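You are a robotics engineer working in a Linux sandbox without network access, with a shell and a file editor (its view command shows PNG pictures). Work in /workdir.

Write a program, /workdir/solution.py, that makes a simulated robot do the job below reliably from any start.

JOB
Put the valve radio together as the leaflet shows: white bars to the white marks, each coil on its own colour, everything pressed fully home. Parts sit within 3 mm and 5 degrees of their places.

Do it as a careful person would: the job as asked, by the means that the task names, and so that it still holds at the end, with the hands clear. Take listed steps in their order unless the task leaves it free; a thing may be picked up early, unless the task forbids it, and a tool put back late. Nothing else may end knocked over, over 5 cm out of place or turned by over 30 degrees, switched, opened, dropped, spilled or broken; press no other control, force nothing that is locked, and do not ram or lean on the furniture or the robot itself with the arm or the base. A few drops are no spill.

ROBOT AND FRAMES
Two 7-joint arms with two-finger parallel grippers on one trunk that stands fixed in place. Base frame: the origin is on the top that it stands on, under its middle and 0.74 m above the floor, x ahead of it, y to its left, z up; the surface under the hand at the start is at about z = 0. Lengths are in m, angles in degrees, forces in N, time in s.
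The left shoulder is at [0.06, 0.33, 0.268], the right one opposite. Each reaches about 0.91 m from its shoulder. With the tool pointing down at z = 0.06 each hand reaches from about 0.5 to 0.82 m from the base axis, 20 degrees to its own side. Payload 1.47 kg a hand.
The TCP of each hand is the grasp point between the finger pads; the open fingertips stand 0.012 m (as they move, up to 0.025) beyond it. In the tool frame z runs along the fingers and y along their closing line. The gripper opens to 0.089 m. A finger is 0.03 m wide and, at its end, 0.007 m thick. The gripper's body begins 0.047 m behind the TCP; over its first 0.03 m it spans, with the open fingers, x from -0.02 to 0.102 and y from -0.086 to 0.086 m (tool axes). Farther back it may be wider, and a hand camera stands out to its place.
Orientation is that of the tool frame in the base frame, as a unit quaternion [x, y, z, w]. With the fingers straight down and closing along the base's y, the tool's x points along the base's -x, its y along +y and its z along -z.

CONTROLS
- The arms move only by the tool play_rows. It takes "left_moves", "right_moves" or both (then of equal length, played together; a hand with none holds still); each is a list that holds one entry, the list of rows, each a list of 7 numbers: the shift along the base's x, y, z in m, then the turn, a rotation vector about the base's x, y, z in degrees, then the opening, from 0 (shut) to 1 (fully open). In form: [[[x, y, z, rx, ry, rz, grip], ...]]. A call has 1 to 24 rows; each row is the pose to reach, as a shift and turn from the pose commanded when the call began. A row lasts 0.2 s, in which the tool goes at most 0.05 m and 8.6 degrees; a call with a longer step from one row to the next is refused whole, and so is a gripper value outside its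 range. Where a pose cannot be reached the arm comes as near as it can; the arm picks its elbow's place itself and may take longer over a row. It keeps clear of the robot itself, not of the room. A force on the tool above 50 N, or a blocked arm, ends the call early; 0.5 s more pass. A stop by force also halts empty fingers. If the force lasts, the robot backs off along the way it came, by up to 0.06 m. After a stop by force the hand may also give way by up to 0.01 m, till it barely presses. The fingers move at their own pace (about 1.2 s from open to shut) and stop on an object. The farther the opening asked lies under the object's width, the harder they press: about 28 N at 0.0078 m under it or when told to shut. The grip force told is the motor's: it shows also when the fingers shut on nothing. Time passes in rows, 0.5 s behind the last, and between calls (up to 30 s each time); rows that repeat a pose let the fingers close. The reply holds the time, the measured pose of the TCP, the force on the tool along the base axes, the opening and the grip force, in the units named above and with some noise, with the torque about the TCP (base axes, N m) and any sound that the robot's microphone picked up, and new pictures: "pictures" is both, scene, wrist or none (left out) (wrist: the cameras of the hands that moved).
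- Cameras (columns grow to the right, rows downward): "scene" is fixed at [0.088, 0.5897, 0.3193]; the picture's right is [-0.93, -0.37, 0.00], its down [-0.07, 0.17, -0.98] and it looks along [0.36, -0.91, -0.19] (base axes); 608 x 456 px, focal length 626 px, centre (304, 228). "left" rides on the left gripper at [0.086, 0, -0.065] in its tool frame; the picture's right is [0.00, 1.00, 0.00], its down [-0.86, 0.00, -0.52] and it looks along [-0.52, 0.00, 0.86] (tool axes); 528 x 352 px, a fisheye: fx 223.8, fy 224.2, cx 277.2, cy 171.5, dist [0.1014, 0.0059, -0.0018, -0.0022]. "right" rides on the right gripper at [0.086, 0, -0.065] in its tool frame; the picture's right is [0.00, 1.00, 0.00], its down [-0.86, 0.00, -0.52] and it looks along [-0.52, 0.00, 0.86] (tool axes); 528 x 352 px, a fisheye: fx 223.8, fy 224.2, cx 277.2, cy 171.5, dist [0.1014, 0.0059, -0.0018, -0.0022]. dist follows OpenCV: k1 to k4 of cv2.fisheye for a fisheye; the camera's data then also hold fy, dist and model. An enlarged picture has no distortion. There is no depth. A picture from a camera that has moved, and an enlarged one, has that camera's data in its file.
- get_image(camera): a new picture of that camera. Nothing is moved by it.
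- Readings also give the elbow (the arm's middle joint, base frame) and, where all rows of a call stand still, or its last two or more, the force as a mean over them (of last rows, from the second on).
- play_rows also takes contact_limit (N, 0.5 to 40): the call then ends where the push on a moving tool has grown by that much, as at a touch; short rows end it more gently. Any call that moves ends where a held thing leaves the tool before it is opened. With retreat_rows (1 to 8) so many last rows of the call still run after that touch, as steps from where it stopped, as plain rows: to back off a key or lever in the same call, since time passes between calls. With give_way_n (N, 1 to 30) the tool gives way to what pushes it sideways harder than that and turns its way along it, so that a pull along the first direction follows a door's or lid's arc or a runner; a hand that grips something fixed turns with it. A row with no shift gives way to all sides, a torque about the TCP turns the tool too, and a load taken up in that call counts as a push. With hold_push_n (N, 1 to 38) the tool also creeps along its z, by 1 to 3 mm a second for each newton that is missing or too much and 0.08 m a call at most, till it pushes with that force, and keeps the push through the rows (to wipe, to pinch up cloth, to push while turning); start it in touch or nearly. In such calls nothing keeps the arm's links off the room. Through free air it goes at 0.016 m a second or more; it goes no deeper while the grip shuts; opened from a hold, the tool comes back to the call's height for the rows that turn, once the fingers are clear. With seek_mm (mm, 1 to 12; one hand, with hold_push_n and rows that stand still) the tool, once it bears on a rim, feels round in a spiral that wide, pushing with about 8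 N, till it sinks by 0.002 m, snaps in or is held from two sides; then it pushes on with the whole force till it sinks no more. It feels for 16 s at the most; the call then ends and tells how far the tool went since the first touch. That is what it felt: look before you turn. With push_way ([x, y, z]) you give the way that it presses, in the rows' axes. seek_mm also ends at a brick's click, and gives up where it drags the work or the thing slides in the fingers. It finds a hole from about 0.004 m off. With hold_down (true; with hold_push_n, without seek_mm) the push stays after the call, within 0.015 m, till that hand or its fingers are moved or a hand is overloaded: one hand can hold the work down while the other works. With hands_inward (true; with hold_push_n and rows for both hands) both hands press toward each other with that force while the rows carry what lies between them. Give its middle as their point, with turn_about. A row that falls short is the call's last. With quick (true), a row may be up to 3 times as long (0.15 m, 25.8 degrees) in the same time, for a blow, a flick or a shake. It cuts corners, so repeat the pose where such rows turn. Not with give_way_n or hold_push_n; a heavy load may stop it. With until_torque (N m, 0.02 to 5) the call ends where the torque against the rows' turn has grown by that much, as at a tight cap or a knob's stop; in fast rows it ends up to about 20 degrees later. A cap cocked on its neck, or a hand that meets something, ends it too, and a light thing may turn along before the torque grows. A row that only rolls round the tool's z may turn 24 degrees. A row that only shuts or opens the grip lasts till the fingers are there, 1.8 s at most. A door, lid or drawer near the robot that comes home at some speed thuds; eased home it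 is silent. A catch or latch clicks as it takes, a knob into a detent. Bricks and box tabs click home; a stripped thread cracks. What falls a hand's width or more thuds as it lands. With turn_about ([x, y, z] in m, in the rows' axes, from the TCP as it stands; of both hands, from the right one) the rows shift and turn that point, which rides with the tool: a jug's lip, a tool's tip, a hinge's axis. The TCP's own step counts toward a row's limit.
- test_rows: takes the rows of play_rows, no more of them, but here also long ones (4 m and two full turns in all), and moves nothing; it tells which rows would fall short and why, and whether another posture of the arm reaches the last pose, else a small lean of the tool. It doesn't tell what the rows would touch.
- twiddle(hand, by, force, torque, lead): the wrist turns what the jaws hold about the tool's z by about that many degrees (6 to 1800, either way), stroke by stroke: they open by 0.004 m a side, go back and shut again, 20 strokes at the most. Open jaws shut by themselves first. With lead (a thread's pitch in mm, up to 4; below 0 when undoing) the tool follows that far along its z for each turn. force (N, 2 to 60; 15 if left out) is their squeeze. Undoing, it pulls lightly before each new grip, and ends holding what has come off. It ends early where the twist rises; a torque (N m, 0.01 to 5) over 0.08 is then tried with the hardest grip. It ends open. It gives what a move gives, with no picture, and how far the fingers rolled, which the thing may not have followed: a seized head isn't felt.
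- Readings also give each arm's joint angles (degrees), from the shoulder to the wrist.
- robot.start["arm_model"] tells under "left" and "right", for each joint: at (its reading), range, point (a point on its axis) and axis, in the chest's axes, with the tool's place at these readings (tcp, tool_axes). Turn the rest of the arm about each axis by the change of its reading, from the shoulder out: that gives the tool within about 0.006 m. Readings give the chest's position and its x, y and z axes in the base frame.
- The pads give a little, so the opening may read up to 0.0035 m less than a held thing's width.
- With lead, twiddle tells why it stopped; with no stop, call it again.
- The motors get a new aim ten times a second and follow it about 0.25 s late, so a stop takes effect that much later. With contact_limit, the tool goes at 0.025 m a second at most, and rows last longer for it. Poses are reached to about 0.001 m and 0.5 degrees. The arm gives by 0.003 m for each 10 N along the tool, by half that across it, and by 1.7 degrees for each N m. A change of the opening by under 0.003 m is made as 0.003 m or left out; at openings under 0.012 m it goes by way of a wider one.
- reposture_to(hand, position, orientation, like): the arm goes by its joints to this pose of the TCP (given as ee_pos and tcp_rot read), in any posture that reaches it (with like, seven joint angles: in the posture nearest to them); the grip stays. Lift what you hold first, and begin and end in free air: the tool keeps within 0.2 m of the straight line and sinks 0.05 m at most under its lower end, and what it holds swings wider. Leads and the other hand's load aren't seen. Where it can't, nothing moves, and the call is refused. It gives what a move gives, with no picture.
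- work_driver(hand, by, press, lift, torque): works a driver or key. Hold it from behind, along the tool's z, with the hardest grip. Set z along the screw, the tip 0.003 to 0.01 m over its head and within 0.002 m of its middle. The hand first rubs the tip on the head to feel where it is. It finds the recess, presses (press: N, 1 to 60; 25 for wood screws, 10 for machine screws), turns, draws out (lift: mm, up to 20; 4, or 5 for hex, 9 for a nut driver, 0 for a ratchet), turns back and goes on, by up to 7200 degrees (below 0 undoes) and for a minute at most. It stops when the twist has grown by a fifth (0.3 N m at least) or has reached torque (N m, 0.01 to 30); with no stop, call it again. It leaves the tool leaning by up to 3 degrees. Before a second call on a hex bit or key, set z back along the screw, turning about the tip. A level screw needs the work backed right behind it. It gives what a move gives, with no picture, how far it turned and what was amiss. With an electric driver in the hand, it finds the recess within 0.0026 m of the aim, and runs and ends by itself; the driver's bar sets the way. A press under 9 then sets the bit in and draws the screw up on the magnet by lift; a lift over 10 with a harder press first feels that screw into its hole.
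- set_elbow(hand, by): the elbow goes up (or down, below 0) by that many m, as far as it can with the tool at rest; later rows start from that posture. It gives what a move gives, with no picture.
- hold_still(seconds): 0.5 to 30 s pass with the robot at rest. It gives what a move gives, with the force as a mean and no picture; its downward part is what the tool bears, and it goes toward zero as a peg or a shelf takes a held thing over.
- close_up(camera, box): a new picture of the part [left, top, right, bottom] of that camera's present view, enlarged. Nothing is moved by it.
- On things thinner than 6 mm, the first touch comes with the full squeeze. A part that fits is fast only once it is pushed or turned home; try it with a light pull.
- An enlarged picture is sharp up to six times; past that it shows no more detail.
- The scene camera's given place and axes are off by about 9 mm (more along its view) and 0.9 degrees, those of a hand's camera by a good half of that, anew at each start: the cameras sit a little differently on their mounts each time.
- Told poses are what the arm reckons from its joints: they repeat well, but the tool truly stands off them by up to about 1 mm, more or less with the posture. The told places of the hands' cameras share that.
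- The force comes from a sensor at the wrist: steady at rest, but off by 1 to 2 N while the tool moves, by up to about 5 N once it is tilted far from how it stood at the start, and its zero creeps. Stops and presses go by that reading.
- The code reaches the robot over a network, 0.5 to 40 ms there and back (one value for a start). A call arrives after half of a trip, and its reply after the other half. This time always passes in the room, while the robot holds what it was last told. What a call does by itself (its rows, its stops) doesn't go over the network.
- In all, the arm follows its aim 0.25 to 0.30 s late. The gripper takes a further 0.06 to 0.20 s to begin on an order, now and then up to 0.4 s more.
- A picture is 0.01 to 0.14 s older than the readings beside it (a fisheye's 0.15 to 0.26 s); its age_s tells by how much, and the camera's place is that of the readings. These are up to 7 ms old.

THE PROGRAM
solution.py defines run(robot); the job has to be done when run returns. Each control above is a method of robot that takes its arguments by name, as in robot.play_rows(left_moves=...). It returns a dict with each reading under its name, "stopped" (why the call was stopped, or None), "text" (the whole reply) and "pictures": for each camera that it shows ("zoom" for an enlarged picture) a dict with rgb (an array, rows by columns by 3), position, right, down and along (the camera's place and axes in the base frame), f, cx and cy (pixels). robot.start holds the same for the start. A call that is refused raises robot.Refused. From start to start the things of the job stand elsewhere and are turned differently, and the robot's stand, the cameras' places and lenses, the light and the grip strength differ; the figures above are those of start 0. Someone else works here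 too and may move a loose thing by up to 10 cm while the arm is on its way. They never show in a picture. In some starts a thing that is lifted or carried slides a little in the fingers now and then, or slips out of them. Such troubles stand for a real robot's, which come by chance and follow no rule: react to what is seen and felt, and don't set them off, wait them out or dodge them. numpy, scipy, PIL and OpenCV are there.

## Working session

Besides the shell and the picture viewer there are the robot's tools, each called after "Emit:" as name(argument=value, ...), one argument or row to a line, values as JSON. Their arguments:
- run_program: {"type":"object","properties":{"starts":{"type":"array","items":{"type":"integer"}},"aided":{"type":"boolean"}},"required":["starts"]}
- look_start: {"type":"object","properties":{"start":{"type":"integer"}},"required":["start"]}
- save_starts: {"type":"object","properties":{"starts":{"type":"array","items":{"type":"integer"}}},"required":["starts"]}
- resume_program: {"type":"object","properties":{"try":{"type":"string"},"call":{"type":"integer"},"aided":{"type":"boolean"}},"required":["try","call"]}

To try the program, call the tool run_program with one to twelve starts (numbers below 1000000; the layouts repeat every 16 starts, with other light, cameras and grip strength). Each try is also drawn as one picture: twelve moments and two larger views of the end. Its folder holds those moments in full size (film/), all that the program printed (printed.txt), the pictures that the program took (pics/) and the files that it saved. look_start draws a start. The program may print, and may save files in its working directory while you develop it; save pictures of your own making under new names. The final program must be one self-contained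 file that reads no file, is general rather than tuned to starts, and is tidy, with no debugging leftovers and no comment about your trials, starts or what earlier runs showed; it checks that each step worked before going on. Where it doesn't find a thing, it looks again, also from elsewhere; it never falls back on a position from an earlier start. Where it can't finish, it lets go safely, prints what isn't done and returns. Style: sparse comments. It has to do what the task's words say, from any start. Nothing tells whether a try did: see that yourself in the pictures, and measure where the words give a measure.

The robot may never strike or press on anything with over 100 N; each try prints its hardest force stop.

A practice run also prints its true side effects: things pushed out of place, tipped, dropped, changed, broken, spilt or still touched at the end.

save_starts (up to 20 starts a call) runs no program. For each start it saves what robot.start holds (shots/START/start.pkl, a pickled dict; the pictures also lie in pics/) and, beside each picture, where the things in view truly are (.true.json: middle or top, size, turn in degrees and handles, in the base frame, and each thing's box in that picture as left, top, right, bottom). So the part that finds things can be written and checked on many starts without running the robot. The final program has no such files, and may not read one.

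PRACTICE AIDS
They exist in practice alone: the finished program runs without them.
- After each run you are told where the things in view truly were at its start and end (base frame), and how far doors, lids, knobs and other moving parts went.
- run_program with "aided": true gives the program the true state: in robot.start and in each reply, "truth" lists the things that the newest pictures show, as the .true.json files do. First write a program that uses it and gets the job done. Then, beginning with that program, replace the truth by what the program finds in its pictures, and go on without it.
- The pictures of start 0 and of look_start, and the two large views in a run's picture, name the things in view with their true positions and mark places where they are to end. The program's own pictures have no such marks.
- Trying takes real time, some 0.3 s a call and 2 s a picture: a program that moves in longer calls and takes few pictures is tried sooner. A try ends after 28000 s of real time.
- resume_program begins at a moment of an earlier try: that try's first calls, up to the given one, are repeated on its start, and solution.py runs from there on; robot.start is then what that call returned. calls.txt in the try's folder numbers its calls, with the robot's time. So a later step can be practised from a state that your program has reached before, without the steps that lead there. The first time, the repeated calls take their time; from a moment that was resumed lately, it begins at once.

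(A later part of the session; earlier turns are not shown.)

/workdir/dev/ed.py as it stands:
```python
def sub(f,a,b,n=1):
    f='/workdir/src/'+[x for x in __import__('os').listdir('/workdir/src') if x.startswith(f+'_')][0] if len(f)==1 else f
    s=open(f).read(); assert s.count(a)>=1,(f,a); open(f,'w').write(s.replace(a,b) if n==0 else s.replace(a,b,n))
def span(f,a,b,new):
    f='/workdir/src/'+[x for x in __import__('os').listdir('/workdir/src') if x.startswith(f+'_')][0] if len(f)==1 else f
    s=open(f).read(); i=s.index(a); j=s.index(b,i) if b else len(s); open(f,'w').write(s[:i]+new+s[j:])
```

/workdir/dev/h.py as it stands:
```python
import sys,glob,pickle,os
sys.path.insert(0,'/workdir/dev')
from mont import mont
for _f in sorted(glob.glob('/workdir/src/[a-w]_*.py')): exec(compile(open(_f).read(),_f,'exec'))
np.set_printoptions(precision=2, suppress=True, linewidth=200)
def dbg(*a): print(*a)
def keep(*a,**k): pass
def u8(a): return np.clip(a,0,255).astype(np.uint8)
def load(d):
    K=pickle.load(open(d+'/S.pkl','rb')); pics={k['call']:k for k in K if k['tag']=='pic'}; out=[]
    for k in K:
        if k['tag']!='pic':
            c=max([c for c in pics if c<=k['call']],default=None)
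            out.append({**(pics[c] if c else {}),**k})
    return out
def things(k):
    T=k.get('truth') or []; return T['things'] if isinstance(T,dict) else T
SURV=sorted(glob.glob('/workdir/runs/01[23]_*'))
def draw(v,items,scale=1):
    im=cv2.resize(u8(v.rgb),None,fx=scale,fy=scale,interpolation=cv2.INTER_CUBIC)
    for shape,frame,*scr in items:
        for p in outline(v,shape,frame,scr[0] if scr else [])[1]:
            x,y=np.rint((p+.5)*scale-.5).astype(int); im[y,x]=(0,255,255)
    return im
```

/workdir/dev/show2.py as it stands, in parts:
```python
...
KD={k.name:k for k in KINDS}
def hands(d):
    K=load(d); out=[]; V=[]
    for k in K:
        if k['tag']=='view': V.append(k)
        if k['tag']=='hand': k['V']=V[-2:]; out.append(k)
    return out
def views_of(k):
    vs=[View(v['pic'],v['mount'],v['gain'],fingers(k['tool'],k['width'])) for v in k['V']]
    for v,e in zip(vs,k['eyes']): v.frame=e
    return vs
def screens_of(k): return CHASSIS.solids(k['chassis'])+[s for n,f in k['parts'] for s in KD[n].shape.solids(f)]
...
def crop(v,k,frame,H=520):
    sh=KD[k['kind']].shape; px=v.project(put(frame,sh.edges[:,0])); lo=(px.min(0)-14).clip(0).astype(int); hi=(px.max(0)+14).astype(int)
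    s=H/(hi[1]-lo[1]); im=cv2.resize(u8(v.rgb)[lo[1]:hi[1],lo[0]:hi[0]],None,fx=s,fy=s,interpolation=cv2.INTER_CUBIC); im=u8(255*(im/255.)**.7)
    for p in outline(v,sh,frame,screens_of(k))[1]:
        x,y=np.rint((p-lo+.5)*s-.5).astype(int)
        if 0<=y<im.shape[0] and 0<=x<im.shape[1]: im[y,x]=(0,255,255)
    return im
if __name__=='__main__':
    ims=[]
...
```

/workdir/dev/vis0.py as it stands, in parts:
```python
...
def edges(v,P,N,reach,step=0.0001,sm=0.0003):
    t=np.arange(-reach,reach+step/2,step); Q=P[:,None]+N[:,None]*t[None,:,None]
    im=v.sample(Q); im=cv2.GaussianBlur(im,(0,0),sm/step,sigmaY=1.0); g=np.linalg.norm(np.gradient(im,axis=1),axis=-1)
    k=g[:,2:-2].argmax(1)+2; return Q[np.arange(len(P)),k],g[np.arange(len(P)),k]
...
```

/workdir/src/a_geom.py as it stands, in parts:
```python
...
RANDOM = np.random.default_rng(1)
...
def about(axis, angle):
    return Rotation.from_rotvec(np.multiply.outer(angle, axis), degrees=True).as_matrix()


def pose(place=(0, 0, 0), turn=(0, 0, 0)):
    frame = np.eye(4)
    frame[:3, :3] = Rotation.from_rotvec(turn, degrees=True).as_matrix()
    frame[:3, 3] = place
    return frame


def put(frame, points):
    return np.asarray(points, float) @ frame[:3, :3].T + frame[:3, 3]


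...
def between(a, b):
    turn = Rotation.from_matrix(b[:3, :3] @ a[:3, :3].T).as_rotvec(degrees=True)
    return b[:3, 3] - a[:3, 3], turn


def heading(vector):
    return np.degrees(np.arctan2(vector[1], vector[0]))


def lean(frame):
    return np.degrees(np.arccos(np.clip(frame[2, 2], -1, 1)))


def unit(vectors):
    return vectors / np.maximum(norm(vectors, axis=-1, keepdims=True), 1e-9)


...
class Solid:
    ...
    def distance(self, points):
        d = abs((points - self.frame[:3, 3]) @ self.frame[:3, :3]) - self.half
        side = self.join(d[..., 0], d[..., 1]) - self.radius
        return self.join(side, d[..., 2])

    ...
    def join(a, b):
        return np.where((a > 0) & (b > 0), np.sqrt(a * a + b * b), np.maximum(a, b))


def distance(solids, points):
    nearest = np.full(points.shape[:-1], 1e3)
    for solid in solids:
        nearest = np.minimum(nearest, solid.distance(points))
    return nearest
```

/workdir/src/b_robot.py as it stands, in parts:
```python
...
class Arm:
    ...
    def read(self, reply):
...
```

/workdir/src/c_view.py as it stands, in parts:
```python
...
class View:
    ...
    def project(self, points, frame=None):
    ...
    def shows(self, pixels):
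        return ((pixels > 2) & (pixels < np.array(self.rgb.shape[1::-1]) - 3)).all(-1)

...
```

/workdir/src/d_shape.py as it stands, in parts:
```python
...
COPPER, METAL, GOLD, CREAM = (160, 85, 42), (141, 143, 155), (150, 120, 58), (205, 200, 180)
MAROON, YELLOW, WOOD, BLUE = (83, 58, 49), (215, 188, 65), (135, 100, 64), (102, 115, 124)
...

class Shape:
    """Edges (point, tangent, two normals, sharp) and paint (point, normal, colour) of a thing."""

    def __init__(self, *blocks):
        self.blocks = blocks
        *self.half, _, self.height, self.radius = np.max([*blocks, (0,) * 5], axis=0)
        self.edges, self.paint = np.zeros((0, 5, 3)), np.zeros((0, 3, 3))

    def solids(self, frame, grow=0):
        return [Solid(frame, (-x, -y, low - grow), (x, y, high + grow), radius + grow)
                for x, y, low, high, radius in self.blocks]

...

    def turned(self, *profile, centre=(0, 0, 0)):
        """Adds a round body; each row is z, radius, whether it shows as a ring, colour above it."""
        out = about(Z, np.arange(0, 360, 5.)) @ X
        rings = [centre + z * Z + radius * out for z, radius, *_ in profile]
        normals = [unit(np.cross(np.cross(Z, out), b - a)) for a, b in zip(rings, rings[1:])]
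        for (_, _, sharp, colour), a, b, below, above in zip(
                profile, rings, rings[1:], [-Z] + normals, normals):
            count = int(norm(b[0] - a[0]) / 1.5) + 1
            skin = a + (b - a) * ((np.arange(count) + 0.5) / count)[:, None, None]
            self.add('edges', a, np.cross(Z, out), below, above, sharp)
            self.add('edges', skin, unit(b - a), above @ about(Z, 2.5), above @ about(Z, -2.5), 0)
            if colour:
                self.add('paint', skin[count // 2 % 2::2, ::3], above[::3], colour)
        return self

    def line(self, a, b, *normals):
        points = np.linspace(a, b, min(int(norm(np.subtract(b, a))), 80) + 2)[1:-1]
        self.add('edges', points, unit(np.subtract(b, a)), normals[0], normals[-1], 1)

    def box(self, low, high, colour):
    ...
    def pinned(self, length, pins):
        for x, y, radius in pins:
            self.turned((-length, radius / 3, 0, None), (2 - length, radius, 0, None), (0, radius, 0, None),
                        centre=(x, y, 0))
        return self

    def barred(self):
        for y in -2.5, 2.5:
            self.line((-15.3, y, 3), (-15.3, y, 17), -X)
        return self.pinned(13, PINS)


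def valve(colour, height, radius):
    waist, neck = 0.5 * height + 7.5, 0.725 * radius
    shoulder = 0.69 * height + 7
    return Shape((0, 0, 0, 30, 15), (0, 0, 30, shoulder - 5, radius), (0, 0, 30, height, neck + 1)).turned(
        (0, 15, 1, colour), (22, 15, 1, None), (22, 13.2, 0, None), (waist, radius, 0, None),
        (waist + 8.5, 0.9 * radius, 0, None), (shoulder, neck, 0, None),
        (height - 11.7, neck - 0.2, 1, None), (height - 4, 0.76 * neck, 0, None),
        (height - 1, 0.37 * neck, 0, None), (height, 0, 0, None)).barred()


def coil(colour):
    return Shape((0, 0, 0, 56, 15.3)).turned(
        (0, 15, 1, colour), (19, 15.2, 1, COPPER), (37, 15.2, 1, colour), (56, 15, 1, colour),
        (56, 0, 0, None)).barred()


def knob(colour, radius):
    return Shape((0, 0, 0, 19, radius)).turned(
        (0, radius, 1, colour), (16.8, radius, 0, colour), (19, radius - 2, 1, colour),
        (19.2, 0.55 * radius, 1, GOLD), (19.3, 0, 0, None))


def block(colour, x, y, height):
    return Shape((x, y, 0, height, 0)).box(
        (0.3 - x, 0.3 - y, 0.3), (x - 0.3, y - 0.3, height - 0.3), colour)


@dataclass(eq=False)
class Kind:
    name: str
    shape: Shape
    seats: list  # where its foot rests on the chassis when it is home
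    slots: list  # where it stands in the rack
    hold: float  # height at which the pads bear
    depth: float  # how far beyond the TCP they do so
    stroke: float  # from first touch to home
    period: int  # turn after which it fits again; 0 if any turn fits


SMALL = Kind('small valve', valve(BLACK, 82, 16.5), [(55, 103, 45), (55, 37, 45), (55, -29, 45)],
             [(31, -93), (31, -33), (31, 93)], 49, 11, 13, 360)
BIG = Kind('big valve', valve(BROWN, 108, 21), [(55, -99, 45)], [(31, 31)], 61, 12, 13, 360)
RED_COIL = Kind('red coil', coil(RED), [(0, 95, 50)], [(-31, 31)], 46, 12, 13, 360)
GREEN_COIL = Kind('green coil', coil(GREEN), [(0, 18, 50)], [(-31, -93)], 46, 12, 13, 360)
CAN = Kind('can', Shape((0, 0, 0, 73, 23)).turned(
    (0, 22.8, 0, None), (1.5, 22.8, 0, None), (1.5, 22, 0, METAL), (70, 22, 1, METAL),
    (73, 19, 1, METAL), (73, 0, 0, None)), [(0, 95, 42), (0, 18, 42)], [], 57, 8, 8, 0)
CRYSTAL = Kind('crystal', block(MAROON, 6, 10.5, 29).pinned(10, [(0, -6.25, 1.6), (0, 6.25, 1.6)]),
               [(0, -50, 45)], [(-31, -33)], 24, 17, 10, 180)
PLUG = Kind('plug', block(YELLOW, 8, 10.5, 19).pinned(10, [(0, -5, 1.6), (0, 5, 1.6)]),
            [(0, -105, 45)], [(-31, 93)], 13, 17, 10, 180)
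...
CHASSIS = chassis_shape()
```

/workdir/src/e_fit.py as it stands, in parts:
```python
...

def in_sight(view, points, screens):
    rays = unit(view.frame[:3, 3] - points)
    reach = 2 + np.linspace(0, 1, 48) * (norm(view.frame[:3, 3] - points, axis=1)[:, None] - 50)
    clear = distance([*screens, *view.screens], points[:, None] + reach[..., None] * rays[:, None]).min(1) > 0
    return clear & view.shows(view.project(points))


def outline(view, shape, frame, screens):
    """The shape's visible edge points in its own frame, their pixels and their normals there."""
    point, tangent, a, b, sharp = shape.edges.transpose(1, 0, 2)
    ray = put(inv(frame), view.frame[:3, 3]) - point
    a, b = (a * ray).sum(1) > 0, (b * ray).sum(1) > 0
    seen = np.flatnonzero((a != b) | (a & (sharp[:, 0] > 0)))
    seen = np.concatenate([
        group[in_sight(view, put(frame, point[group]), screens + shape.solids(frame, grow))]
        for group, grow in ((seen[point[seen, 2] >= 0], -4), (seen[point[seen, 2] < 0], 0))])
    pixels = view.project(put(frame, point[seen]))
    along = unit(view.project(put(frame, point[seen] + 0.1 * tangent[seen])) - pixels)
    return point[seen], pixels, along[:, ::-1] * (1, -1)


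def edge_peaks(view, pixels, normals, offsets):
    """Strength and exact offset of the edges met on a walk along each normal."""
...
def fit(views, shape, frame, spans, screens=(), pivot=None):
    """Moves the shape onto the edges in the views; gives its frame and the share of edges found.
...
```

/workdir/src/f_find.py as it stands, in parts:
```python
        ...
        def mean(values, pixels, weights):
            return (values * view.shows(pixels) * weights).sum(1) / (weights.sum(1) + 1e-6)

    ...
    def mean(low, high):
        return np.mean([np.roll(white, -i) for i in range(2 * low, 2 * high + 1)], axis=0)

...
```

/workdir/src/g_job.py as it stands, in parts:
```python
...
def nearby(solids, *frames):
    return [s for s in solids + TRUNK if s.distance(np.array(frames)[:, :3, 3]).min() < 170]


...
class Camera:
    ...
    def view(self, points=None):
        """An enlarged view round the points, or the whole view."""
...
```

View /workdir/v/show.png

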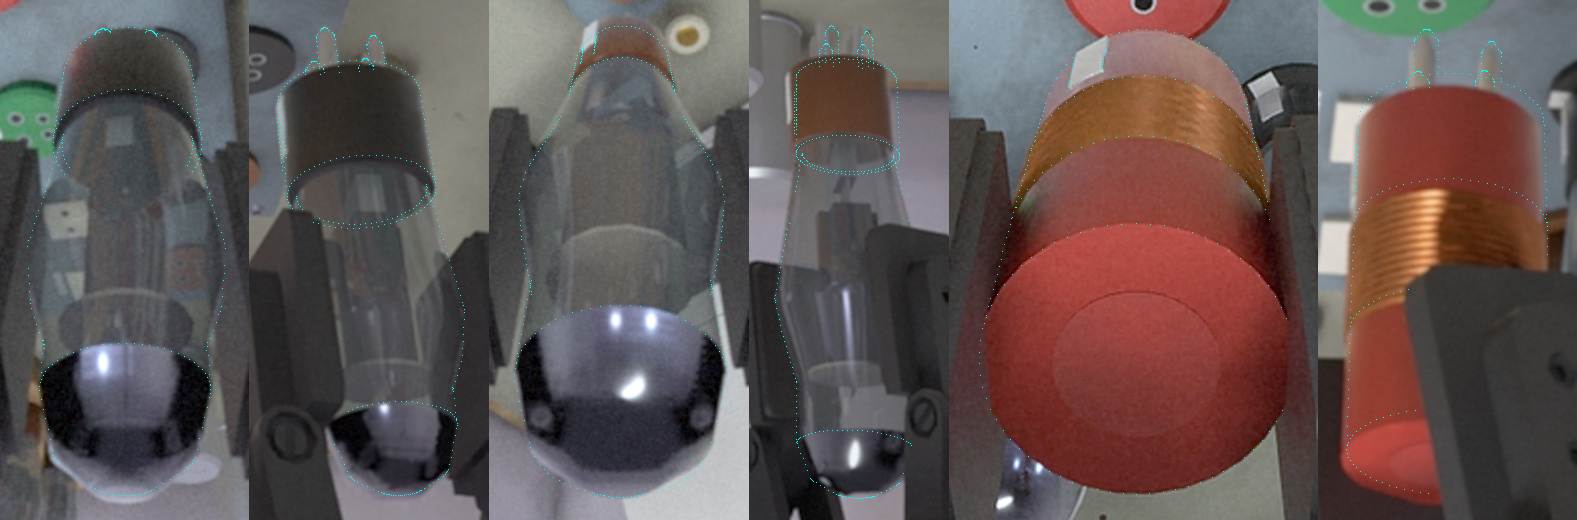

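```bash
cd /workdir && python - <<'E'
exec(open('dev/ed.py').read())
span('e',"def in_sight(","def outline(",'''def in_sight(view, points, screens):
    eye = view.frame[:3, 3]
    screens = [solid for solid in (*screens, *view.screens) if solid.distance(eye) > 0]
    reach = 2 + np.linspace(0, 1, 40) ** 1.5 * (norm(eye - points, axis=1)[:, None] - 50)
    clear = distance(screens, points[:, None] + reach[..., None] * unit(eye - points)[:, None]).min(1) > 0
    return clear & view.shows(view.project(points))


''')
E
cat > dev/t6.py <<'E'
exec(open('dev/show2.py').read().split("if __name__")[0])
from multiprocessing import Pool
import time
def one(d):
    out=[]
    for k in hands(d):
        t=time.time(); kind=KD[k['kind']]; vs=views_of(k); S=screens_of(k)
        seen,cq=fit(vs[1:],CHASSIS,k['chassis'],(3,3,0,0,0,0),S[1:]+kind.shape.solids(k['frame'])); vs[1].frame=k['chassis']@inv(seen)@vs[1].frame
        frame=k['tool']@k['hold']
        for _ in range(2):
            pivot=frame@inv(k['hold'])@pose(kind.depth*Z)
            frame,q=fit(vs,kind.shape,frame,(3,1.5,5,3,6,4*bool(kind.period)),S,pivot)
        T=things(k['V'][0])+things(k['V'][1]); tr=min(T,key=lambda t:norm(np.multiply(t['centre'],1000)-put(frame,20*Z)))
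        c=put(frame,(kind.shape.height-(kind.stroke if kind.period else 0))/2*Z)
        sh,tu=between(k['hold'],inv(k['tool'])@frame)
        k['txt']=f"{d[-2:]} {kind.name[:5]:5} ch{between(k['chassis'],seen)[0][:2].round(1)} {cq:.2f} {sh.round(1)} {tu.round(1)} q{q:.2f} err{(c-np.multiply(tr['centre'],1000)).round(1)} yaw {(heading(frame[:,0])-tr['yaw'])%180-90 if kind.period else 0:.1f} tilt {lean(frame):.1f}/{tr['tilt']}"
        k['frame']=frame; k['eyes']=[v.frame for v in vs]; k['tr']=tr; out.append(k)
    return out
if __name__=='__main__':
    R=sum(Pool(2).map(one,sorted(glob.glob('runs/017_*'))),[]); pickle.dump(R,open('dev/hands.pkl','wb'))
    import re
    for i,k in enumerate(R):
        if k['txt'][:2] in ('t3','t5','t6','t9'): print(i,re.sub(' +',' ',k['txt']))
E
time python dev/t6.py
```

```text
32 t3 small ch[0. 0.] 0.66 [-0.1 0.6 -0. ] [-0. 0. -0.1] q0.65 err[-0.4 -0.1 0.1] yaw 0.0 tilt 0.1/0
33 t3 small ch[-0. 0.] 0.64 [ 0.4 -1.4 -1.1] [1.8 1.7 0.5] q0.63 err[-0.4 -0.4 0.1] yaw 0.5 tilt 2.4/3
34 t3 small ch[0. 0.1] 0.63 [0.6 0.4 0.1] [-0.4 0.3 0.8] q0.61 err[-0.5 -0.3 0.2] yaw -0.2 tilt 0.5/0
35 t3 small ch[-0.1 0.3] 0.59 [ 0.1 0.5 -0.1] [ 0.2 -0.3 -0.8] q0.56 err[ 0.1 -0.1 -0.6] yaw 0.7 tilt 0.3/0
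36 t3 small ch[-0.1 0.3] 0.58 [-3. -1.3 1.7] [ 0.1 -0.1 1.1] q0.52 err[-0.2 -0.3 0.1] yaw 0.3 tilt 0.6/1
37 t3 small ch[-0.1 0.2] 0.58 [-2.3 -1.6 0.9] [0.3 0.1 1.1] q0.49 err[-0. -0.2 -0. ] yaw -0.7 tilt 1.0/1
38 t3 big v ch[-0.1 0. ] 0.63 [ 0.6 -1.1 0.2] [0.6 0.5 0.9] q0.57 err[-0.3 -1.1 -0.2] yaw -1.0 tilt 0.7/0
39 t3 red c ch[0. 0.1] 0.57 [-0.6 0.3 -0.1] [-0.4 -0.3 -0.3] q0.54 err[ 0.1 -0.1 0. ] yaw 0.3 tilt 0.5/0
40 t3 green ch[-0.1 0.2] 0.53 [-0.8 0.1 -0.1] [-0.5 -0.1 4.4] q0.59 err[ 0.1 -0.4 -0.1] yaw 0.1 tilt 0.5/0
41 t3 can ch[ 0.1 -0.2] 0.57 [-0. -0.7 -0.1] [ 0.1 -0.3 0. ] q0.56 err[ 0.1 -0.1 -0.6] yaw 0.0 tilt 0.3/0
42 t3 can ch[ 0.1 -0.1] 0.57 [-0.6 -0.4 -0.4] [-0.4 -0.8 -0. ] q0.56 err[-0.4 -0.3 -0.3] yaw 0.0 tilt 0.9/0
43 t3 cryst ch[0. 0.] 0.53 [0. 0.9 0.2] [ 0.7 -0. -0. ] q0.60 err[-0.4 -1.1 -0. ] yaw -0.2 tilt 0.6/0
44 t3 plug ch[0. 0.2] 0.60 [-0.2 -0.2 -0.3] [ 0.7 0. -0.7] q0.44 err[-0.9 -0.7 -0.2] yaw -0.3 tilt 0.7/0
45 t3 plug ch[0. 0.2] 0.60 [ 2.5 0.3 -2.6] [0.6 3.8 0.8] q0.53 err[-0.2 -0.5 0.1] yaw -0.1 tilt 3.9/2
46 t3 plug ch[0. 0.1] 0.60 [-0.5 0.1 -0.1] [-0.4 -1.7 -0.5] q0.44 err[-0.9 2.4 -0.3] yaw 0.7 tilt 1.9/1
47 t5 small ch[-0. -0.1] 0.62 [-0.9 0.2 -0.3] [-0.2 -1.7 2. ] q0.51 err[ 0.1 1.2 -0.3] yaw -1.9 tilt 1.7/0
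48 t5 small ch[-0.1 0. ] 0.62 [-1.3 0.2 -0.4] [-0.2 -0.1 0. ] q0.59 err[ 0.2 0.7 -0.2] yaw 0.2 tilt 0.3/0
49 t5 small ch[-0.1 0. ] 0.64 [-0.5 0.4 -0.4] [ 0. -0.4 1.5] q0.49 err[-0.4 0.2 0.6] yaw -1.1 tilt 0.6/0
50 t5 big v ch[-0. -0.1] 0.65 [-0.7 -0.1 -0.1] [-0.2 -0.8 1.2] q0.58 err[-1.1 0.1 0. ] yaw -1.2 tilt 0.8/0
51 t5 big v ch[-0. -0.1] 0.66 [4.4 0.1 1.4] [-0.2 3. 1.4] q0.59 err[-0.7 0.5 0.3] yaw -0.4 tilt 3.0/4
52 t5 big v ch[-0.1 -0.1] 0.65 [ 4. -0. 1.4] [0.1 2.9 0.7] q0.55 err[-0.6 0.8 -0.2] yaw -0.4 tilt 3.1/4
53 t6 small ch[ 0.1 -0.2] 0.61 [-0.4 -0.1 0.6] [-0.2 -0.9 1.3] q0.54 err[0.1 0.1 1.5] yaw -1.2 tilt 1.2/1
54 t6 small ch[ 0.1 -0.1] 0.61 [-0.4 0.8 -0.1] [-0.1 -0.8 0.4] q0.52 err[ 0.3 -0.7 1.9] yaw -0.7 tilt 0.7/0
55 t6 small ch[ 0. -0.1] 0.63 [-1.5 -1.2 -0.1] [-0.3 -2.9 -0.8] q0.45 err[1. 0.8 2. ] yaw 0.6 tilt 2.6/0
56 t6 big v ch[ 0.1 -0.1] 0.64 [-0.8 0.3 -0.2] [ 0.2 -1.1 0.7] q0.59 err[-0.7 -0.4 1.4] yaw -1.0 tilt 0.9/1
57 t6 red c ch[-0. 0.] 0.57 [-0.5 0.5 -1.7] [ 0.1 -0.8 1.3] q0.52 err[ 1.1 -0. 2.8] yaw -1.3 tilt 0.8/1
58 t6 green ch[0. 0.1] 0.56 [-0.3 -0.4 1.6] [0.8 0.3 3.1] q0.55 err[ 1.2 -0.5 1.2] yaw 1.6 tilt 0.5/0
59 t6 can ch[ 0.1 -0.3] 0.52 [ 0.9 -0.2 0.1] [ 0.2 -0.1 0. ] q0.68 err[ 1. -0.5 1.8] yaw 0.0 tilt 0.3/0
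60 t6 can ch[ 0.1 -0.1] 0.55 [-0.7 0.6 0.1] [-0.3 0.2 -0. ] q0.63 err[ 0.2 -0.7 1.6] yaw 0.0 tilt 0.2/0
61 t6 cryst ch[ 0. -0.] 0.53 [-0.4 -0.6 0.9] [-0.5 -0.9 0.1] q0.66 err[ 0.5 -0.6 1.1] yaw -0.1 tilt 1.0/0
62 t6 cryst ch[0. 0.] 0.53 [ 1.4 -0. -2.3] [-0.2 0.4 -0. ] q0.60 err[ 1. -0.9 1. ] yaw -0.1 tilt 0.4/1
63 t6 cryst ch[ 0. -0.] 0.52 [-0.1 0.1 0.2] [0.1 0.4 0.2] q0.51 err[ 5. -0.1 -2.1] yaw -1.2 tilt 0.5/4
64 t6 plug ch[0. 0.] 0.57 [-0.4 -0.4 0.4] [ 0.5 1.9 -0.1] q0.56 err[1. 0. 1.6] yaw 0.2 tilt 2.0/0
65 t6 black ch[ 0. -0.1] 0.53 [-0.5 0.5 0.4] [0. 0.1 0. ] q0.71 err[ 0.4 -0.5 0.4] yaw 0.0 tilt 0.1/0
66 t6 cream ch[ 0.2 -0.1] 0.60 [-0.5 0.2 0.7] [ 0.1 -0.1 -0. ] q0.80 err[ 0.6 -0.2 1.2] yaw 0.0 tilt 0.2/0
67 t6 cream ch[ 0.1 -0.4] 0.50 [ 0. -0.3 0.3] [ 0.2 -0. 0. ] q0.82 err[ 0.8 -0.3 0.8] yaw 0.0 tilt 0.4/0
68 t9 small ch[-0.1 -0. ] 0.59 [-0.2 -0.1 -0.1] [ 0.1 -1.1 1.3] q0.51 err[ 0.1 0.3 -0.5] yaw -1.4 tilt 1.1/0
69 t9 small ch[-0.1 0.1] 0.60 [ 0.3 0.1 -0.4] [-0.2 0.3 1.1] q0.48 err[ 0.1 0.1 -0.3] yaw -1.3 tilt 0.3/0
70 t9 small ch[-0.1 0.1] 0.61 [-1.1 0.2 -0.1] [ 0.9 -0.5 0.6] q0.53 err[ 0.9 -0.5 -0.3] yaw -0.6 tilt 1.0/1
71 t9 small ch[-0.1 0.1] 0.61 [0.1 0.5 0.6] [-0.3 0.2 -0.7] q0.48 err[ 1.2 -1. -0.3] yaw -0.4 tilt 0.3/3
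72 t9 small ch[-0.1 0. ] 0.61 [-0.9 -1.7 -0.9] [ 2. -1.4 -0.4] q0.46 err[-0.1 1. 0.4] yaw -3.3 tilt 2.5/2
real	1m49.744s
user	3m24.875s
sys	0m5.812s
```

```bash
cd /workdir && cat > dev/show3.py <<'E'
exec(open('dev/show2.py').read().split("if __name__")[0])
R=pickle.load(open('dev/hands.pkl','rb')); ims=[]
for a in sys.argv[1:]:
    k=R[int(a[:-1])]; vs=views_of(k); ims+=[crop(vs[j],k,k['frame'],int(os.environ.get('H',700))) for j in {'r':[0],'l':[1],'b':[0,1]}[a[-1]]]
H=max(i.shape[0] for i in ims); cv2.imwrite('v/show.png',np.hstack([np.pad(i,((0,H-i.shape[0]),(0,0),(0,0))) for i in ims])[...,::-1])
E
python dev/show3.py 55b 71b 68l 57l
```

```text
(no output)
```

View /workdir/v/show.png

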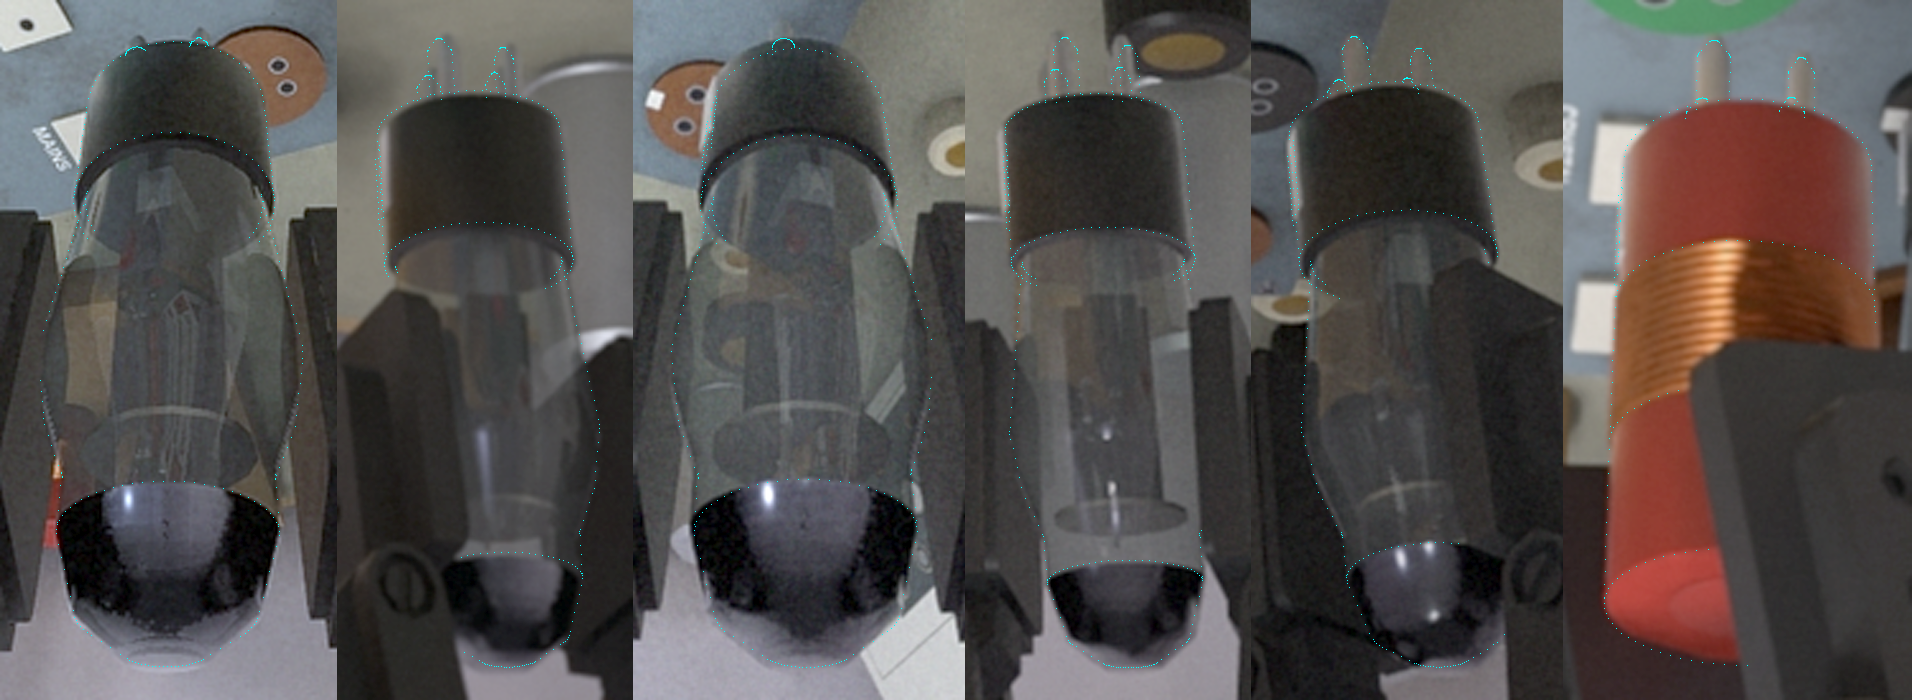

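```bash
cd /workdir && python - <<'E'
exec(open('dev/ed.py').read())
sub('d',"def turned(self, *profile, centre=(0, 0, 0)):","def turned(self, *profile, centre=(0, 0, 0), step=5):")
sub('d',"np.arange(0, 360, 5.)) @ X","np.arange(0, 360, step)) @ X")
sub('d',"about(Z, 2.5), above @ about(Z, -2.5)","about(Z, step / 2), above @ about(Z, -step / 2)")
sub('d',"centre=(x, y, 0))","centre=(x, y, 0), step=30)")
E
cat > dev/sba.py <<'E'
exec(open('dev/show2.py').read().split("if __name__")[0])
src=open('src/d_shape.py').read(); a=src.index('class Shape'); b=src.index('def valve')
exec(src[a:b].replace("count = int(norm(b[0] - a[0]) / 1.5) + 1","count = CNT(int(norm(b[0] - a[0]) / 1.5) + 1)").replace("min(int(norm(np.subtract(b, a))), 80) + 2","CNT(min(int(norm(np.subtract(b, a))), 80) + 2)"))
_c={'l':[],'i':None}
def CNT(n):
    if _c['i'] is None: _c['l'].append(n); return n
    _c['i']+=1; return _c['l'][_c['i']-1]
R=pickle.load(open('dev/hands.pkl','rb'))
def extras(s,p):
    for y in -1,1: s.line((-p['bx'],y*p['by'],3),(-p['bx'],y*p['by'],17),-X)
    return s.pinned(p['pl'],[(6,4.5,p['pa']),(6,-4.5,p['pa']),(-5,6.5,p['pb']),(-5,-6.5,p['pb'])])
E0=dict(bx=15.3,by=2.5,pl=13,pa=1.6,pb=2)
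def mvalve(p,k): return extras(Shape(*k.shape.blocks).turned((0,p['r0'],1,None),(p['z1'],p['r1'],1,None),(p['z1'],p['r2'],1,None),*[(p[f'z{i}'],p[f'r{i}'],i==6,None) for i in range(3,9)],(p['z9'],0,0,None)).turned((p['zm'],p['rm'],1,None),(p['zm']+.1,0,0,None)),p)
def pv(h,r): n=.725*r; w=.5*h+7.5; return dict(E0,r0=14.3,z1=22,r1=15,r2=13.2,z3=w,r3=r,z4=w+8.5,r4=.9*r,z5=.69*h+7,r5=n,z6=h-11.7,r6=n-.2,z7=h-4,r7=.76*n,z8=h-1,r8=.37*n,z9=h,zm=.69*h+7,rm=n-1.7)
M={'small valve':(mvalve,pv(82,16.5)),'big valve':(mvalve,pv(108,21)),
 'coil':(lambda p,k: extras(Shape(*k.shape.blocks).turned((0,p['r0'],1,None),(p['z1'],p['r1'],1,None),(p['z2'],p['r1'],1,None),(p['z3'],p['r3'],1,None),(p['z3'],p['r4'],1,None),(p['z3'],0,0,None)),p),dict(E0,r0=15,z1=19,r1=15.2,z2=37,z3=56,r3=15,r4=8)),
 'can':(lambda p,k:Shape(*k.shape.blocks).turned((0,p['r0'],0,None),(p['z0'],p['r0'],0,None),(p['z0'],p['r1'],0,None),(p['z1'],p['r1'],1,None),(p['z2'],p['r2'],1,None),(p['z2'],0,0,None)),dict(r0=22.8,z0=1.5,r1=22,z1=70,z2=73,r2=19)),
 'crystal':(lambda p,k:Shape(*k.shape.blocks).box((-p['x'],-p['y'],0.3),(p['x'],p['y'],p['h']),MAROON).pinned(p['pl'],[(0,-6.25,p['pr']),(0,6.25,p['pr'])]),dict(x=5.7,y=10.2,h=28.7,pl=10,pr=1.6)),
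 'plug':(lambda p,k:Shape(*k.shape.blocks).box((-p['x'],-p['y'],0.3),(p['x'],p['y'],p['h']),MAROON).pinned(p['pl'],[(0,-5,p['pr']),(0,5,p['pr'])]),dict(x=7.7,y=10.2,h=18.7,pl=10,pr=1.6))}
for n,r in (('black',19),('cream',12)): M[n]=(lambda p,k:Shape(*k.shape.blocks).turned((0,p['r'],1,None),(p['z1'],p['r'],0,None),(p['z2'],p['r2'],1,None),(p['z2']+.2,p['r3'],1,None),(p['z2']+.3,0,0,None)),dict(r=r,z1=16.8,z2=19,r2=r-2,r3=.55*r))
def one(name):
    f,p=M[name]; K=[k for k in R if name in k['kind'] and k['tr']['tilt']<=1]; kind=KD[K[0]['kind']]; keys=list(p); p0=dict(p)
    VS=[views_of(k) for k in K]; F=[]
    for k in K:
        fr=k['frame']; c=put(fr,kind.hold*Z); F.append(pose(c,heading(fr[:,0])*Z)@pose(-kind.hold*Z) if k['tr']['tilt']==0 else fr)
    SH=np.zeros((len(K),2))
    for it,blur in enumerate((3,2.5,2,1.5,1.2,1,1,.8,.8,.8,.8)):
        _c.update(l=[],i=None); s0=f(p,kind); D=[]
        for q in keys: _c['i']=0; D.append((f({**p,q:p[q]+.01},kind).edges[:,0]-s0.edges[:,0]))
        idx={tuple(e):i for i,e in enumerate(s0.edges[:,0])}
        n=len(keys); N=n+6*len(K); A=np.zeros((N,N)); b=np.zeros(N); Q=[]
        for j,(k,vs,fr) in enumerate(zip(K,VS,F)):
            cols=np.r_[np.arange(n),n+6*j+np.arange(6)]
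            for v in vs:
                pts,px,nr=outline(v,s0,fr,screens_of(k)); ii=[idx[tuple(e)] for e in pts]
                if not ii: continue
                J=np.array([((v.project(put(fr,pts+d[ii]))-px)*nr).sum(1)/.01 for d in D]+[((v.project(put(fr@pose(e[:3],e[3:]),pts))-px)*nr).sum(1)/.01 for e in .01*np.eye(6)]).T
                st,off=edge_peaks(v,px,nr,np.arange(-8,9)); w=st*np.exp(-.5*(off/blur)**2)
                A[np.ix_(cols,cols)]+=J.T*w.sum(1)@J; b[cols]+=J.T@(w*off).sum(1); Q.append((st*(abs(off)<1.5)).max(1).mean())
            wt=600 if k['tr']['tilt']==0 else 50; t=np.degrees(np.cross(Z,fr[2,:3]))
            for a in 0,1: A[cols[n+3+a],cols[n+3+a]]+=wt; b[cols[n+3+a]]+=wt*t[a]
        A+=np.eye(N)*20
        if it<1: A[np.arange(n),np.arange(n)]+=1e9
        x=np.linalg.solve(A,b)*1.3
        for q,d in zip(keys,x): p[q]+=d
        F=[fr@pose(*x[n+6*j:n+6*j+6].reshape(2,3)) for j,fr in enumerate(F)]
    return f"{name} n{len(K)} q{np.mean(Q):.2f} "+' '.join(f"{q}={p[q]:.2f}({p[q]-p0[q]:+.1f})" for q in keys)
if __name__=='__main__':
    from multiprocessing import Pool
    for r in Pool(2).map(one,sys.argv[1:] or list(M),1): print(r)
E
time python dev/sba.py
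```

```text
small valve n19 q0.62 bx=15.00(-0.3) by=3.03(+0.5) pl=13.05(+0.1) pa=1.71(+0.1) pb=2.04(+0.0) r0=13.92(-0.4) z1=21.77(-0.2) r1=14.84(-0.2) r2=13.24(+0.0) z3=48.90(+0.4) r3=16.42(-0.1) z4=54.60(-2.4) r4=15.67(+0.8) z5=64.24(+0.7) r5=12.13(+0.2) z6=69.67(-0.6) r6=12.10(+0.3) z7=76.93(-1.1) r7=9.85(+0.8) z8=80.77(-0.2) r8=5.38(+1.0) z9=81.76(-0.2) zm=61.38(-2.2) rm=10.21(-0.1)
big valve n5 q0.69 bx=15.04(-0.3) by=2.95(+0.4) pl=13.08(+0.1) pa=1.53(-0.1) pb=1.93(-0.1) r0=13.81(-0.5) z1=21.70(-0.3) r1=14.94(-0.1) r2=13.12(-0.1) z3=61.46(-0.0) r3=20.77(-0.2) z4=69.93(-0.1) r4=19.23(+0.3) z5=81.64(+0.1) r5=15.59(+0.4) z6=95.60(-0.7) r6=15.35(+0.3) z7=103.79(-0.2) r7=12.02(+0.5) z8=106.64(-0.4) r8=7.14(+1.5) z9=107.77(-0.2) zm=79.80(-1.7) rm=13.28(-0.2)
coil n8 q0.69 bx=14.77(-0.5) by=2.69(+0.2) pl=13.75(+0.7) pa=1.56(-0.0) pb=1.98(-0.0) r0=14.84(-0.2) z1=18.51(-0.5) r1=15.14(-0.1) z2=36.70(-0.3) z3=55.23(-0.8) r3=14.85(-0.2) r4=8.03(+0.0)
can n8 q0.71 r0=22.49(-0.3) z0=5.30(+3.8) r1=21.61(-0.4) z1=69.90(-0.1) z2=72.99(-0.0) r2=19.00(+0.0)
crystal n5 q0.77 x=5.62(-0.1) y=10.03(-0.2) h=27.94(-0.8) pl=10.57(+0.6) pr=1.27(-0.3)
plug n6 q0.66 x=7.64(-0.1) y=10.03(-0.2) h=18.10(-0.6) pl=10.50(+0.5) pr=1.41(-0.2)
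black n3 q0.79 r=18.79(-0.2) z1=16.84(+0.0) z2=18.79(-0.2) r2=16.84(-0.2) r3=10.33(-0.1)
cream n8 q0.74 r=11.87(-0.1) z1=17.13(+0.3) z2=19.06(+0.1) r2=9.96(-0.0) r3=6.51(-0.1)
real	0m30.610s
user	0m54.032s
sys	0m1.497s
```

```bash
cd /workdir && python - <<'E'
exec(open('dev/ed.py').read())
span('d',"def valve(","@dataclass",'''def valve(colour, height, radius):
    def glass(z, r, sharp=0):
        return 22 + z * (height - 22), r * radius, sharp, None

    shape = Shape((0, 0, 0, 30, 15), (0, 0, 30, 0.69 * height + 2, radius), (0, 0, 30, height, 0.78 * radius))
    shape.turned(glass(0.667, 0.625, 1), glass(0.668, 0))
    return shape.turned(
        (0.2, 13.9, 1, colour), (22, 14.9, 1, None), (22, 13.2, 1, None), glass(0.455, 0.992),
        glass(0.55, 0.935), glass(0.7, 0.74), (height - 12.15, 0.732 * radius, 1, None),
        (height - 4.4, 0.585 * radius, 0, None), (height - 1.1, 0.33 * radius, 0, None),
        (height, 0, 0, None)).barred()


def coil(colour):
    return Shape((0, 0, 0, 56, 15.3)).turned(
        (0.7, 14.85, 1, colour), (19.2, 15.15, 1, COPPER), (37.4, 15.15, 1, colour),
        (56, 14.85, 1, colour), (56, 8, 1, colour), (56, 0, 0, None)).barred()


def knob(colour, radius):
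    return Shape((0, 0, 0, 19, radius)).turned(
        (0, radius - 0.15, 1, colour), (17, radius - 0.15, 0, colour), (19, radius - 2.1, 1, colour),
        (19.2, 0.545 * radius, 1, GOLD), (19.3, 0, 0, None))


def can():
    return Shape((0, 0, 0, 73, 22.8)).turned(
        (0, 22.5, 0, None), (5, 22.5, 0, None), (5, 21.6, 0, METAL), (70, 21.6, 1, METAL),
        (73, 19, 1, METAL), (73, 0, 0, None))


def block(colour, x, y, height):
    return Shape((x, y, 0, height, 0)).box(
        (0.35 - x, 0.35 - y, 0.6), (x - 0.35, y - 0.35, height - 0.4), colour)


''')
span('d',"CAN = Kind(","CRYSTAL =","CAN = Kind('can', can(), [(0, 95, 42), (0, 18, 42)], [], 57, 8, 8, 0)\n")
sub('d',"""        for y in -2.5, 2.5:
            self.line((-15.3, y, 3), (-15.3, y, 17), -X)""","""        for y in -2.9, 2.9:
            self.line((-15, y, 3), (-15, y, 17), -X)""")
sub('d',"(0, -6.25, 1.6), (0, 6.25, 1.6)","(0, -6.25, 1.3), (0, 6.25, 1.3)")
sub('d',"(0, -5, 1.6), (0, 5, 1.6)","(0, -5, 1.4), (0, 5, 1.4)")
E
cat > dev/t7.py <<'E'
exec(open('dev/show2.py').read().split("if __name")[0])
from multiprocessing import Pool
import time,re
R=pickle.load(open('dev/hands.pkl','rb'))
def one(i):
    k=R[i]; kind=KD[k['kind']]; vs=views_of(k); S=screens_of(k); S=nearby(S,k['frame']); res=[]; t=time.time()
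    for n in range(4):
        frame=k['tool']@k['hold']; pivot=k['tool']@pose(kind.depth*Z)
        if n: frame=pivot@pose(RANDOM.normal(0,(2,.3,3)),RANDOM.normal(0,(.5,4,2*bool(kind.period))))@inv(pivot)@frame
        for _ in range(2): frame,q=fit(vs,kind.shape,frame,(3,1.5,5,3,6,4*bool(kind.period)),S,pivot)
        res.append((q,frame))
    q,frame=max(res,key=lambda r:r[0]); tr=k['tr']
    c=put(frame,(kind.shape.height-(kind.stroke if kind.period else 0))/2*Z); sh,tu=between(k['hold'],inv(k['tool'])@frame)
    return re.sub(' +',' ',f"{i} {k['txt'][:8]} {sh.round(1)} {tu.round(1)} q{q:.2f} err{(c-np.multiply(tr['centre'],1000)).round(1)} tilt {lean(frame):.1f}/{tr['tilt']} "+' '.join(f"{n}:{a:.2f}/{norm(f[:3,3]-frame[:3,3]):.1f}" for n,(a,f) in enumerate(res) if norm(f[:3,3]-frame[:3,3])>.4)),frame
if __name__=='__main__':
    I=range(32,73)
    for i,(r,f) in zip(I,Pool(2).map(one,I)): print(r); R[i]['frame']=f
    pickle.dump(R,open('dev/hands.pkl','wb'))
E
time python dev/t7.py
```

```text
32 t3 small [-0.1 0.3 0.3] [ 0.3 -0.2 0.4] q0.66 err[-0.5 -0.2 -0.3] tilt 0.4/0 
33 t3 small [ 0.4 -1.9 -0.7] [2.5 1.5 1. ] q0.68 err[-0.5 -0.4 -0.3] tilt 3.0/3 
34 t3 small [0.3 0.2 0.3] [-0.2 -0. 0.4] q0.68 err[-0.5 -0.4 -0.1] tilt 0.1/0 
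35 t3 small [-0. 0.3 -0.1] [ 0.2 -0.4 -0.1] q0.63 err[ 0.1 -0.1 -0.6] tilt 0.2/0 
36 t3 small [-3.1 -1.5 1.7] [-0.1 -0.5 2.2] q0.60 err[-0.3 -0.2 0.1] tilt 1.1/1 
37 t3 small [-2.5 -1.7 0.9] [ 1.2 -0.1 0.4] q0.61 err[-0. -0.1 -0.2] tilt 1.2/1 
38 t3 big v [ 0.2 -0.8 0.2] [ 0.7 -0.2 0.6] q0.69 err[-0.7 -0.8 -0.2] tilt 0.5/0 
39 t3 red c [-0.4 0.3 0.2] [ 0.3 -0.3 0.7] q0.71 err[-0.1 0.1 -0.2] tilt 0.2/0 
40 t3 green [-0.6 -0. 0.1] [-0.3 0.1 4.1] q0.74 err[-0.1 -0.5 -0.3] tilt 0.3/0 
41 t3 can [-0.3 0. 0. ] [-0.3 -0.4 0. ] q0.76 err[-0.1 -0.5 -0.8] tilt 0.6/0 
42 t3 can [ 0.6 -0.6 -0.3] [-0.2 -0.2 -0. ] q0.69 err[-0.1 0.4 -0.5] tilt 0.3/0 
43 t3 cryst [0.1 1. 0.5] [ 0.3 -0.8 -0.1] q0.74 err[-0.2 -1.2 -0.4] tilt 0.7/0 
44 t3 plug [-0. -0.3 -0.1] [ 0.6 -0.5 -0.4] q0.59 err[-0.8 -0.7 -0.4] tilt 0.9/0 0:0.57/1.2 1:0.55/1.9 3:0.57/1.2
45 t3 plug [ 2.7 0.3 -2.7] [0. 3.1 1.1] q0.68 err[-0.1 -0.8 0.1] tilt 3.3/2 1:0.52/6.6
46 t3 plug [ 2.6 0.1 -2.6] [0.5 3.1 1. ] q0.61 err[-0.9 -1.3 0. ] tilt 2.9/1 1:0.60/2.3 2:0.60/2.1
47 t5 small [ 0.3 -0. -0.8] [-0.2 -0.4 0.3] q0.55 err[0. 1.6 0.1] tilt 0.4/0 
48 t5 small [-0.5 0.7 0.1] [-0.5 0.2 0.6] q0.63 err[ 0.5 0.1 -0.8] tilt 0.5/0 
49 t5 small [ 0. 0.5 -0.1] [-0. -0. 1.3] q0.63 err[-0.1 0.3 0.2] tilt 0.4/0 
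50 t5 big v [-1.3 -0.3 0.2] [-0.1 -0.3 0.6] q0.65 err[-0.4 -0.6 -0.3] tilt 0.3/0 
51 t5 big v [ 3.6 -0.2 1.5] [-0.1 3.3 1.2] q0.64 err[ 0. -0.3 0.1] tilt 3.4/4 2:0.63/0.5
52 t5 big v [ 3.4 -0.2 1.6] [0.1 3.4 0.7] q0.62 err[ 0.2 -0. -0.5] tilt 3.7/4 
53 t6 small [-0.1 -0. 0.5] [-0.4 -0.3 0.3] q0.62 err[0.1 0. 1.6] tilt 0.7/1 
54 t6 small [-0.2 0.9 -0.2] [-0.1 -0.3 0.3] q0.63 err[ 0.4 -0.8 2. ] tilt 0.1/0 
55 t6 small [ 0.3 -1.2 -0.4] [ 0.1 -0.4 0.9] q0.56 err[1.2 1.1 2. ] tilt 0.2/0 
56 t6 big v [-2. -0.6 0.4] [ 0.7 -0.4 1.5] q0.66 err[ 0.6 -1.6 0.8] tilt 0.9/1 
57 t6 red c [-0.5 0.6 -1.2] [ 0.1 -0.5 -0.5] q0.64 err[ 1.1 -0. 2.3] tilt 0.6/1 
58 t6 green [-0.2 -0.5 1.7] [ 0.5 -0. 2.8] q0.70 err[ 1.3 -0.3 1.2] tilt 0.1/0 
59 t6 can [1. 0. 0.2] [ 0.1 0. -0. ] q0.76 err[ 0.9 -0.7 1.7] tilt 0.4/0 
60 t6 can [-0.7 0.1 0.1] [0. 0.2 0. ] q0.72 err[ 0.2 -0.4 1.6] tilt 0.2/0 2:0.46/5.1
61 t6 cryst [-0.8 -0.4 1.2] [-0.4 0. -1.9] q0.78 err[ 1.1 -0.4 0.8] tilt 0.1/0 
62 t6 cryst [ 1.2 0. -1.6] [-0.1 -1.3 -1.2] q0.80 err[ 1.1 -0.7 0.4] tilt 1.3/1 3:0.39/8.4
63 t6 cryst [ 2.9 0.2 -3.5] [-0.9 -3.9 -0.7] q0.76 err[ 0.5 -0.3 0.8] tilt 3.9/4 
64 t6 plug [-0.4 -0.5 1. ] [0.1 0.5 0.2] q0.74 err[ 1.1 -0.1 1. ] tilt 0.6/0 
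65 t6 black [-0.1 0.5 0. ] [ 0.1 -0. -0. ] q0.77 err[ 0.9 -0.5 0.8] tilt 0.2/0 
66 t6 cream [0.1 0.2 0.1] [ 0.1 -0.2 0. ] q0.80 err[ 1.2 -0.1 1.8] tilt 0.2/0 
67 t6 cream [ 0.3 -0.3 0.1] [ 0.1 -0.2 0. ] q0.81 err[ 1. -0.4 1. ] tilt 0.5/0 
68 t9 small [ 0.1 0.2 -0. ] [-0.3 -0.4 -1.3] q0.59 err[ 0.3 0.3 -0.6] tilt 0.5/0 
69 t9 small [-0.1 0. -0.1] [ 0.1 -0.4 -0.5] q0.58 err[ 0.1 0.1 -0.6] tilt 0.7/0 
70 t9 small [-0.1 0.3 -0.7] [0.8 0.3 1.9] q0.62 err[0.7 0.1 0.1] tilt 0.6/1 
71 t9 small [3.6 0.2 0.1] [-0.1 3.3 0.7] q0.60 err[ 0.3 0.4 -0.3] tilt 3.2/3 
72 t9 small [-0. -1. -0.2] [ 0.6 0.7 -1.6] q0.59 err[ 0.1 0.6 -0.4] tilt 1.5/2 
real	1m57.891s
user	3m36.807s
sys	0m5.197s
```

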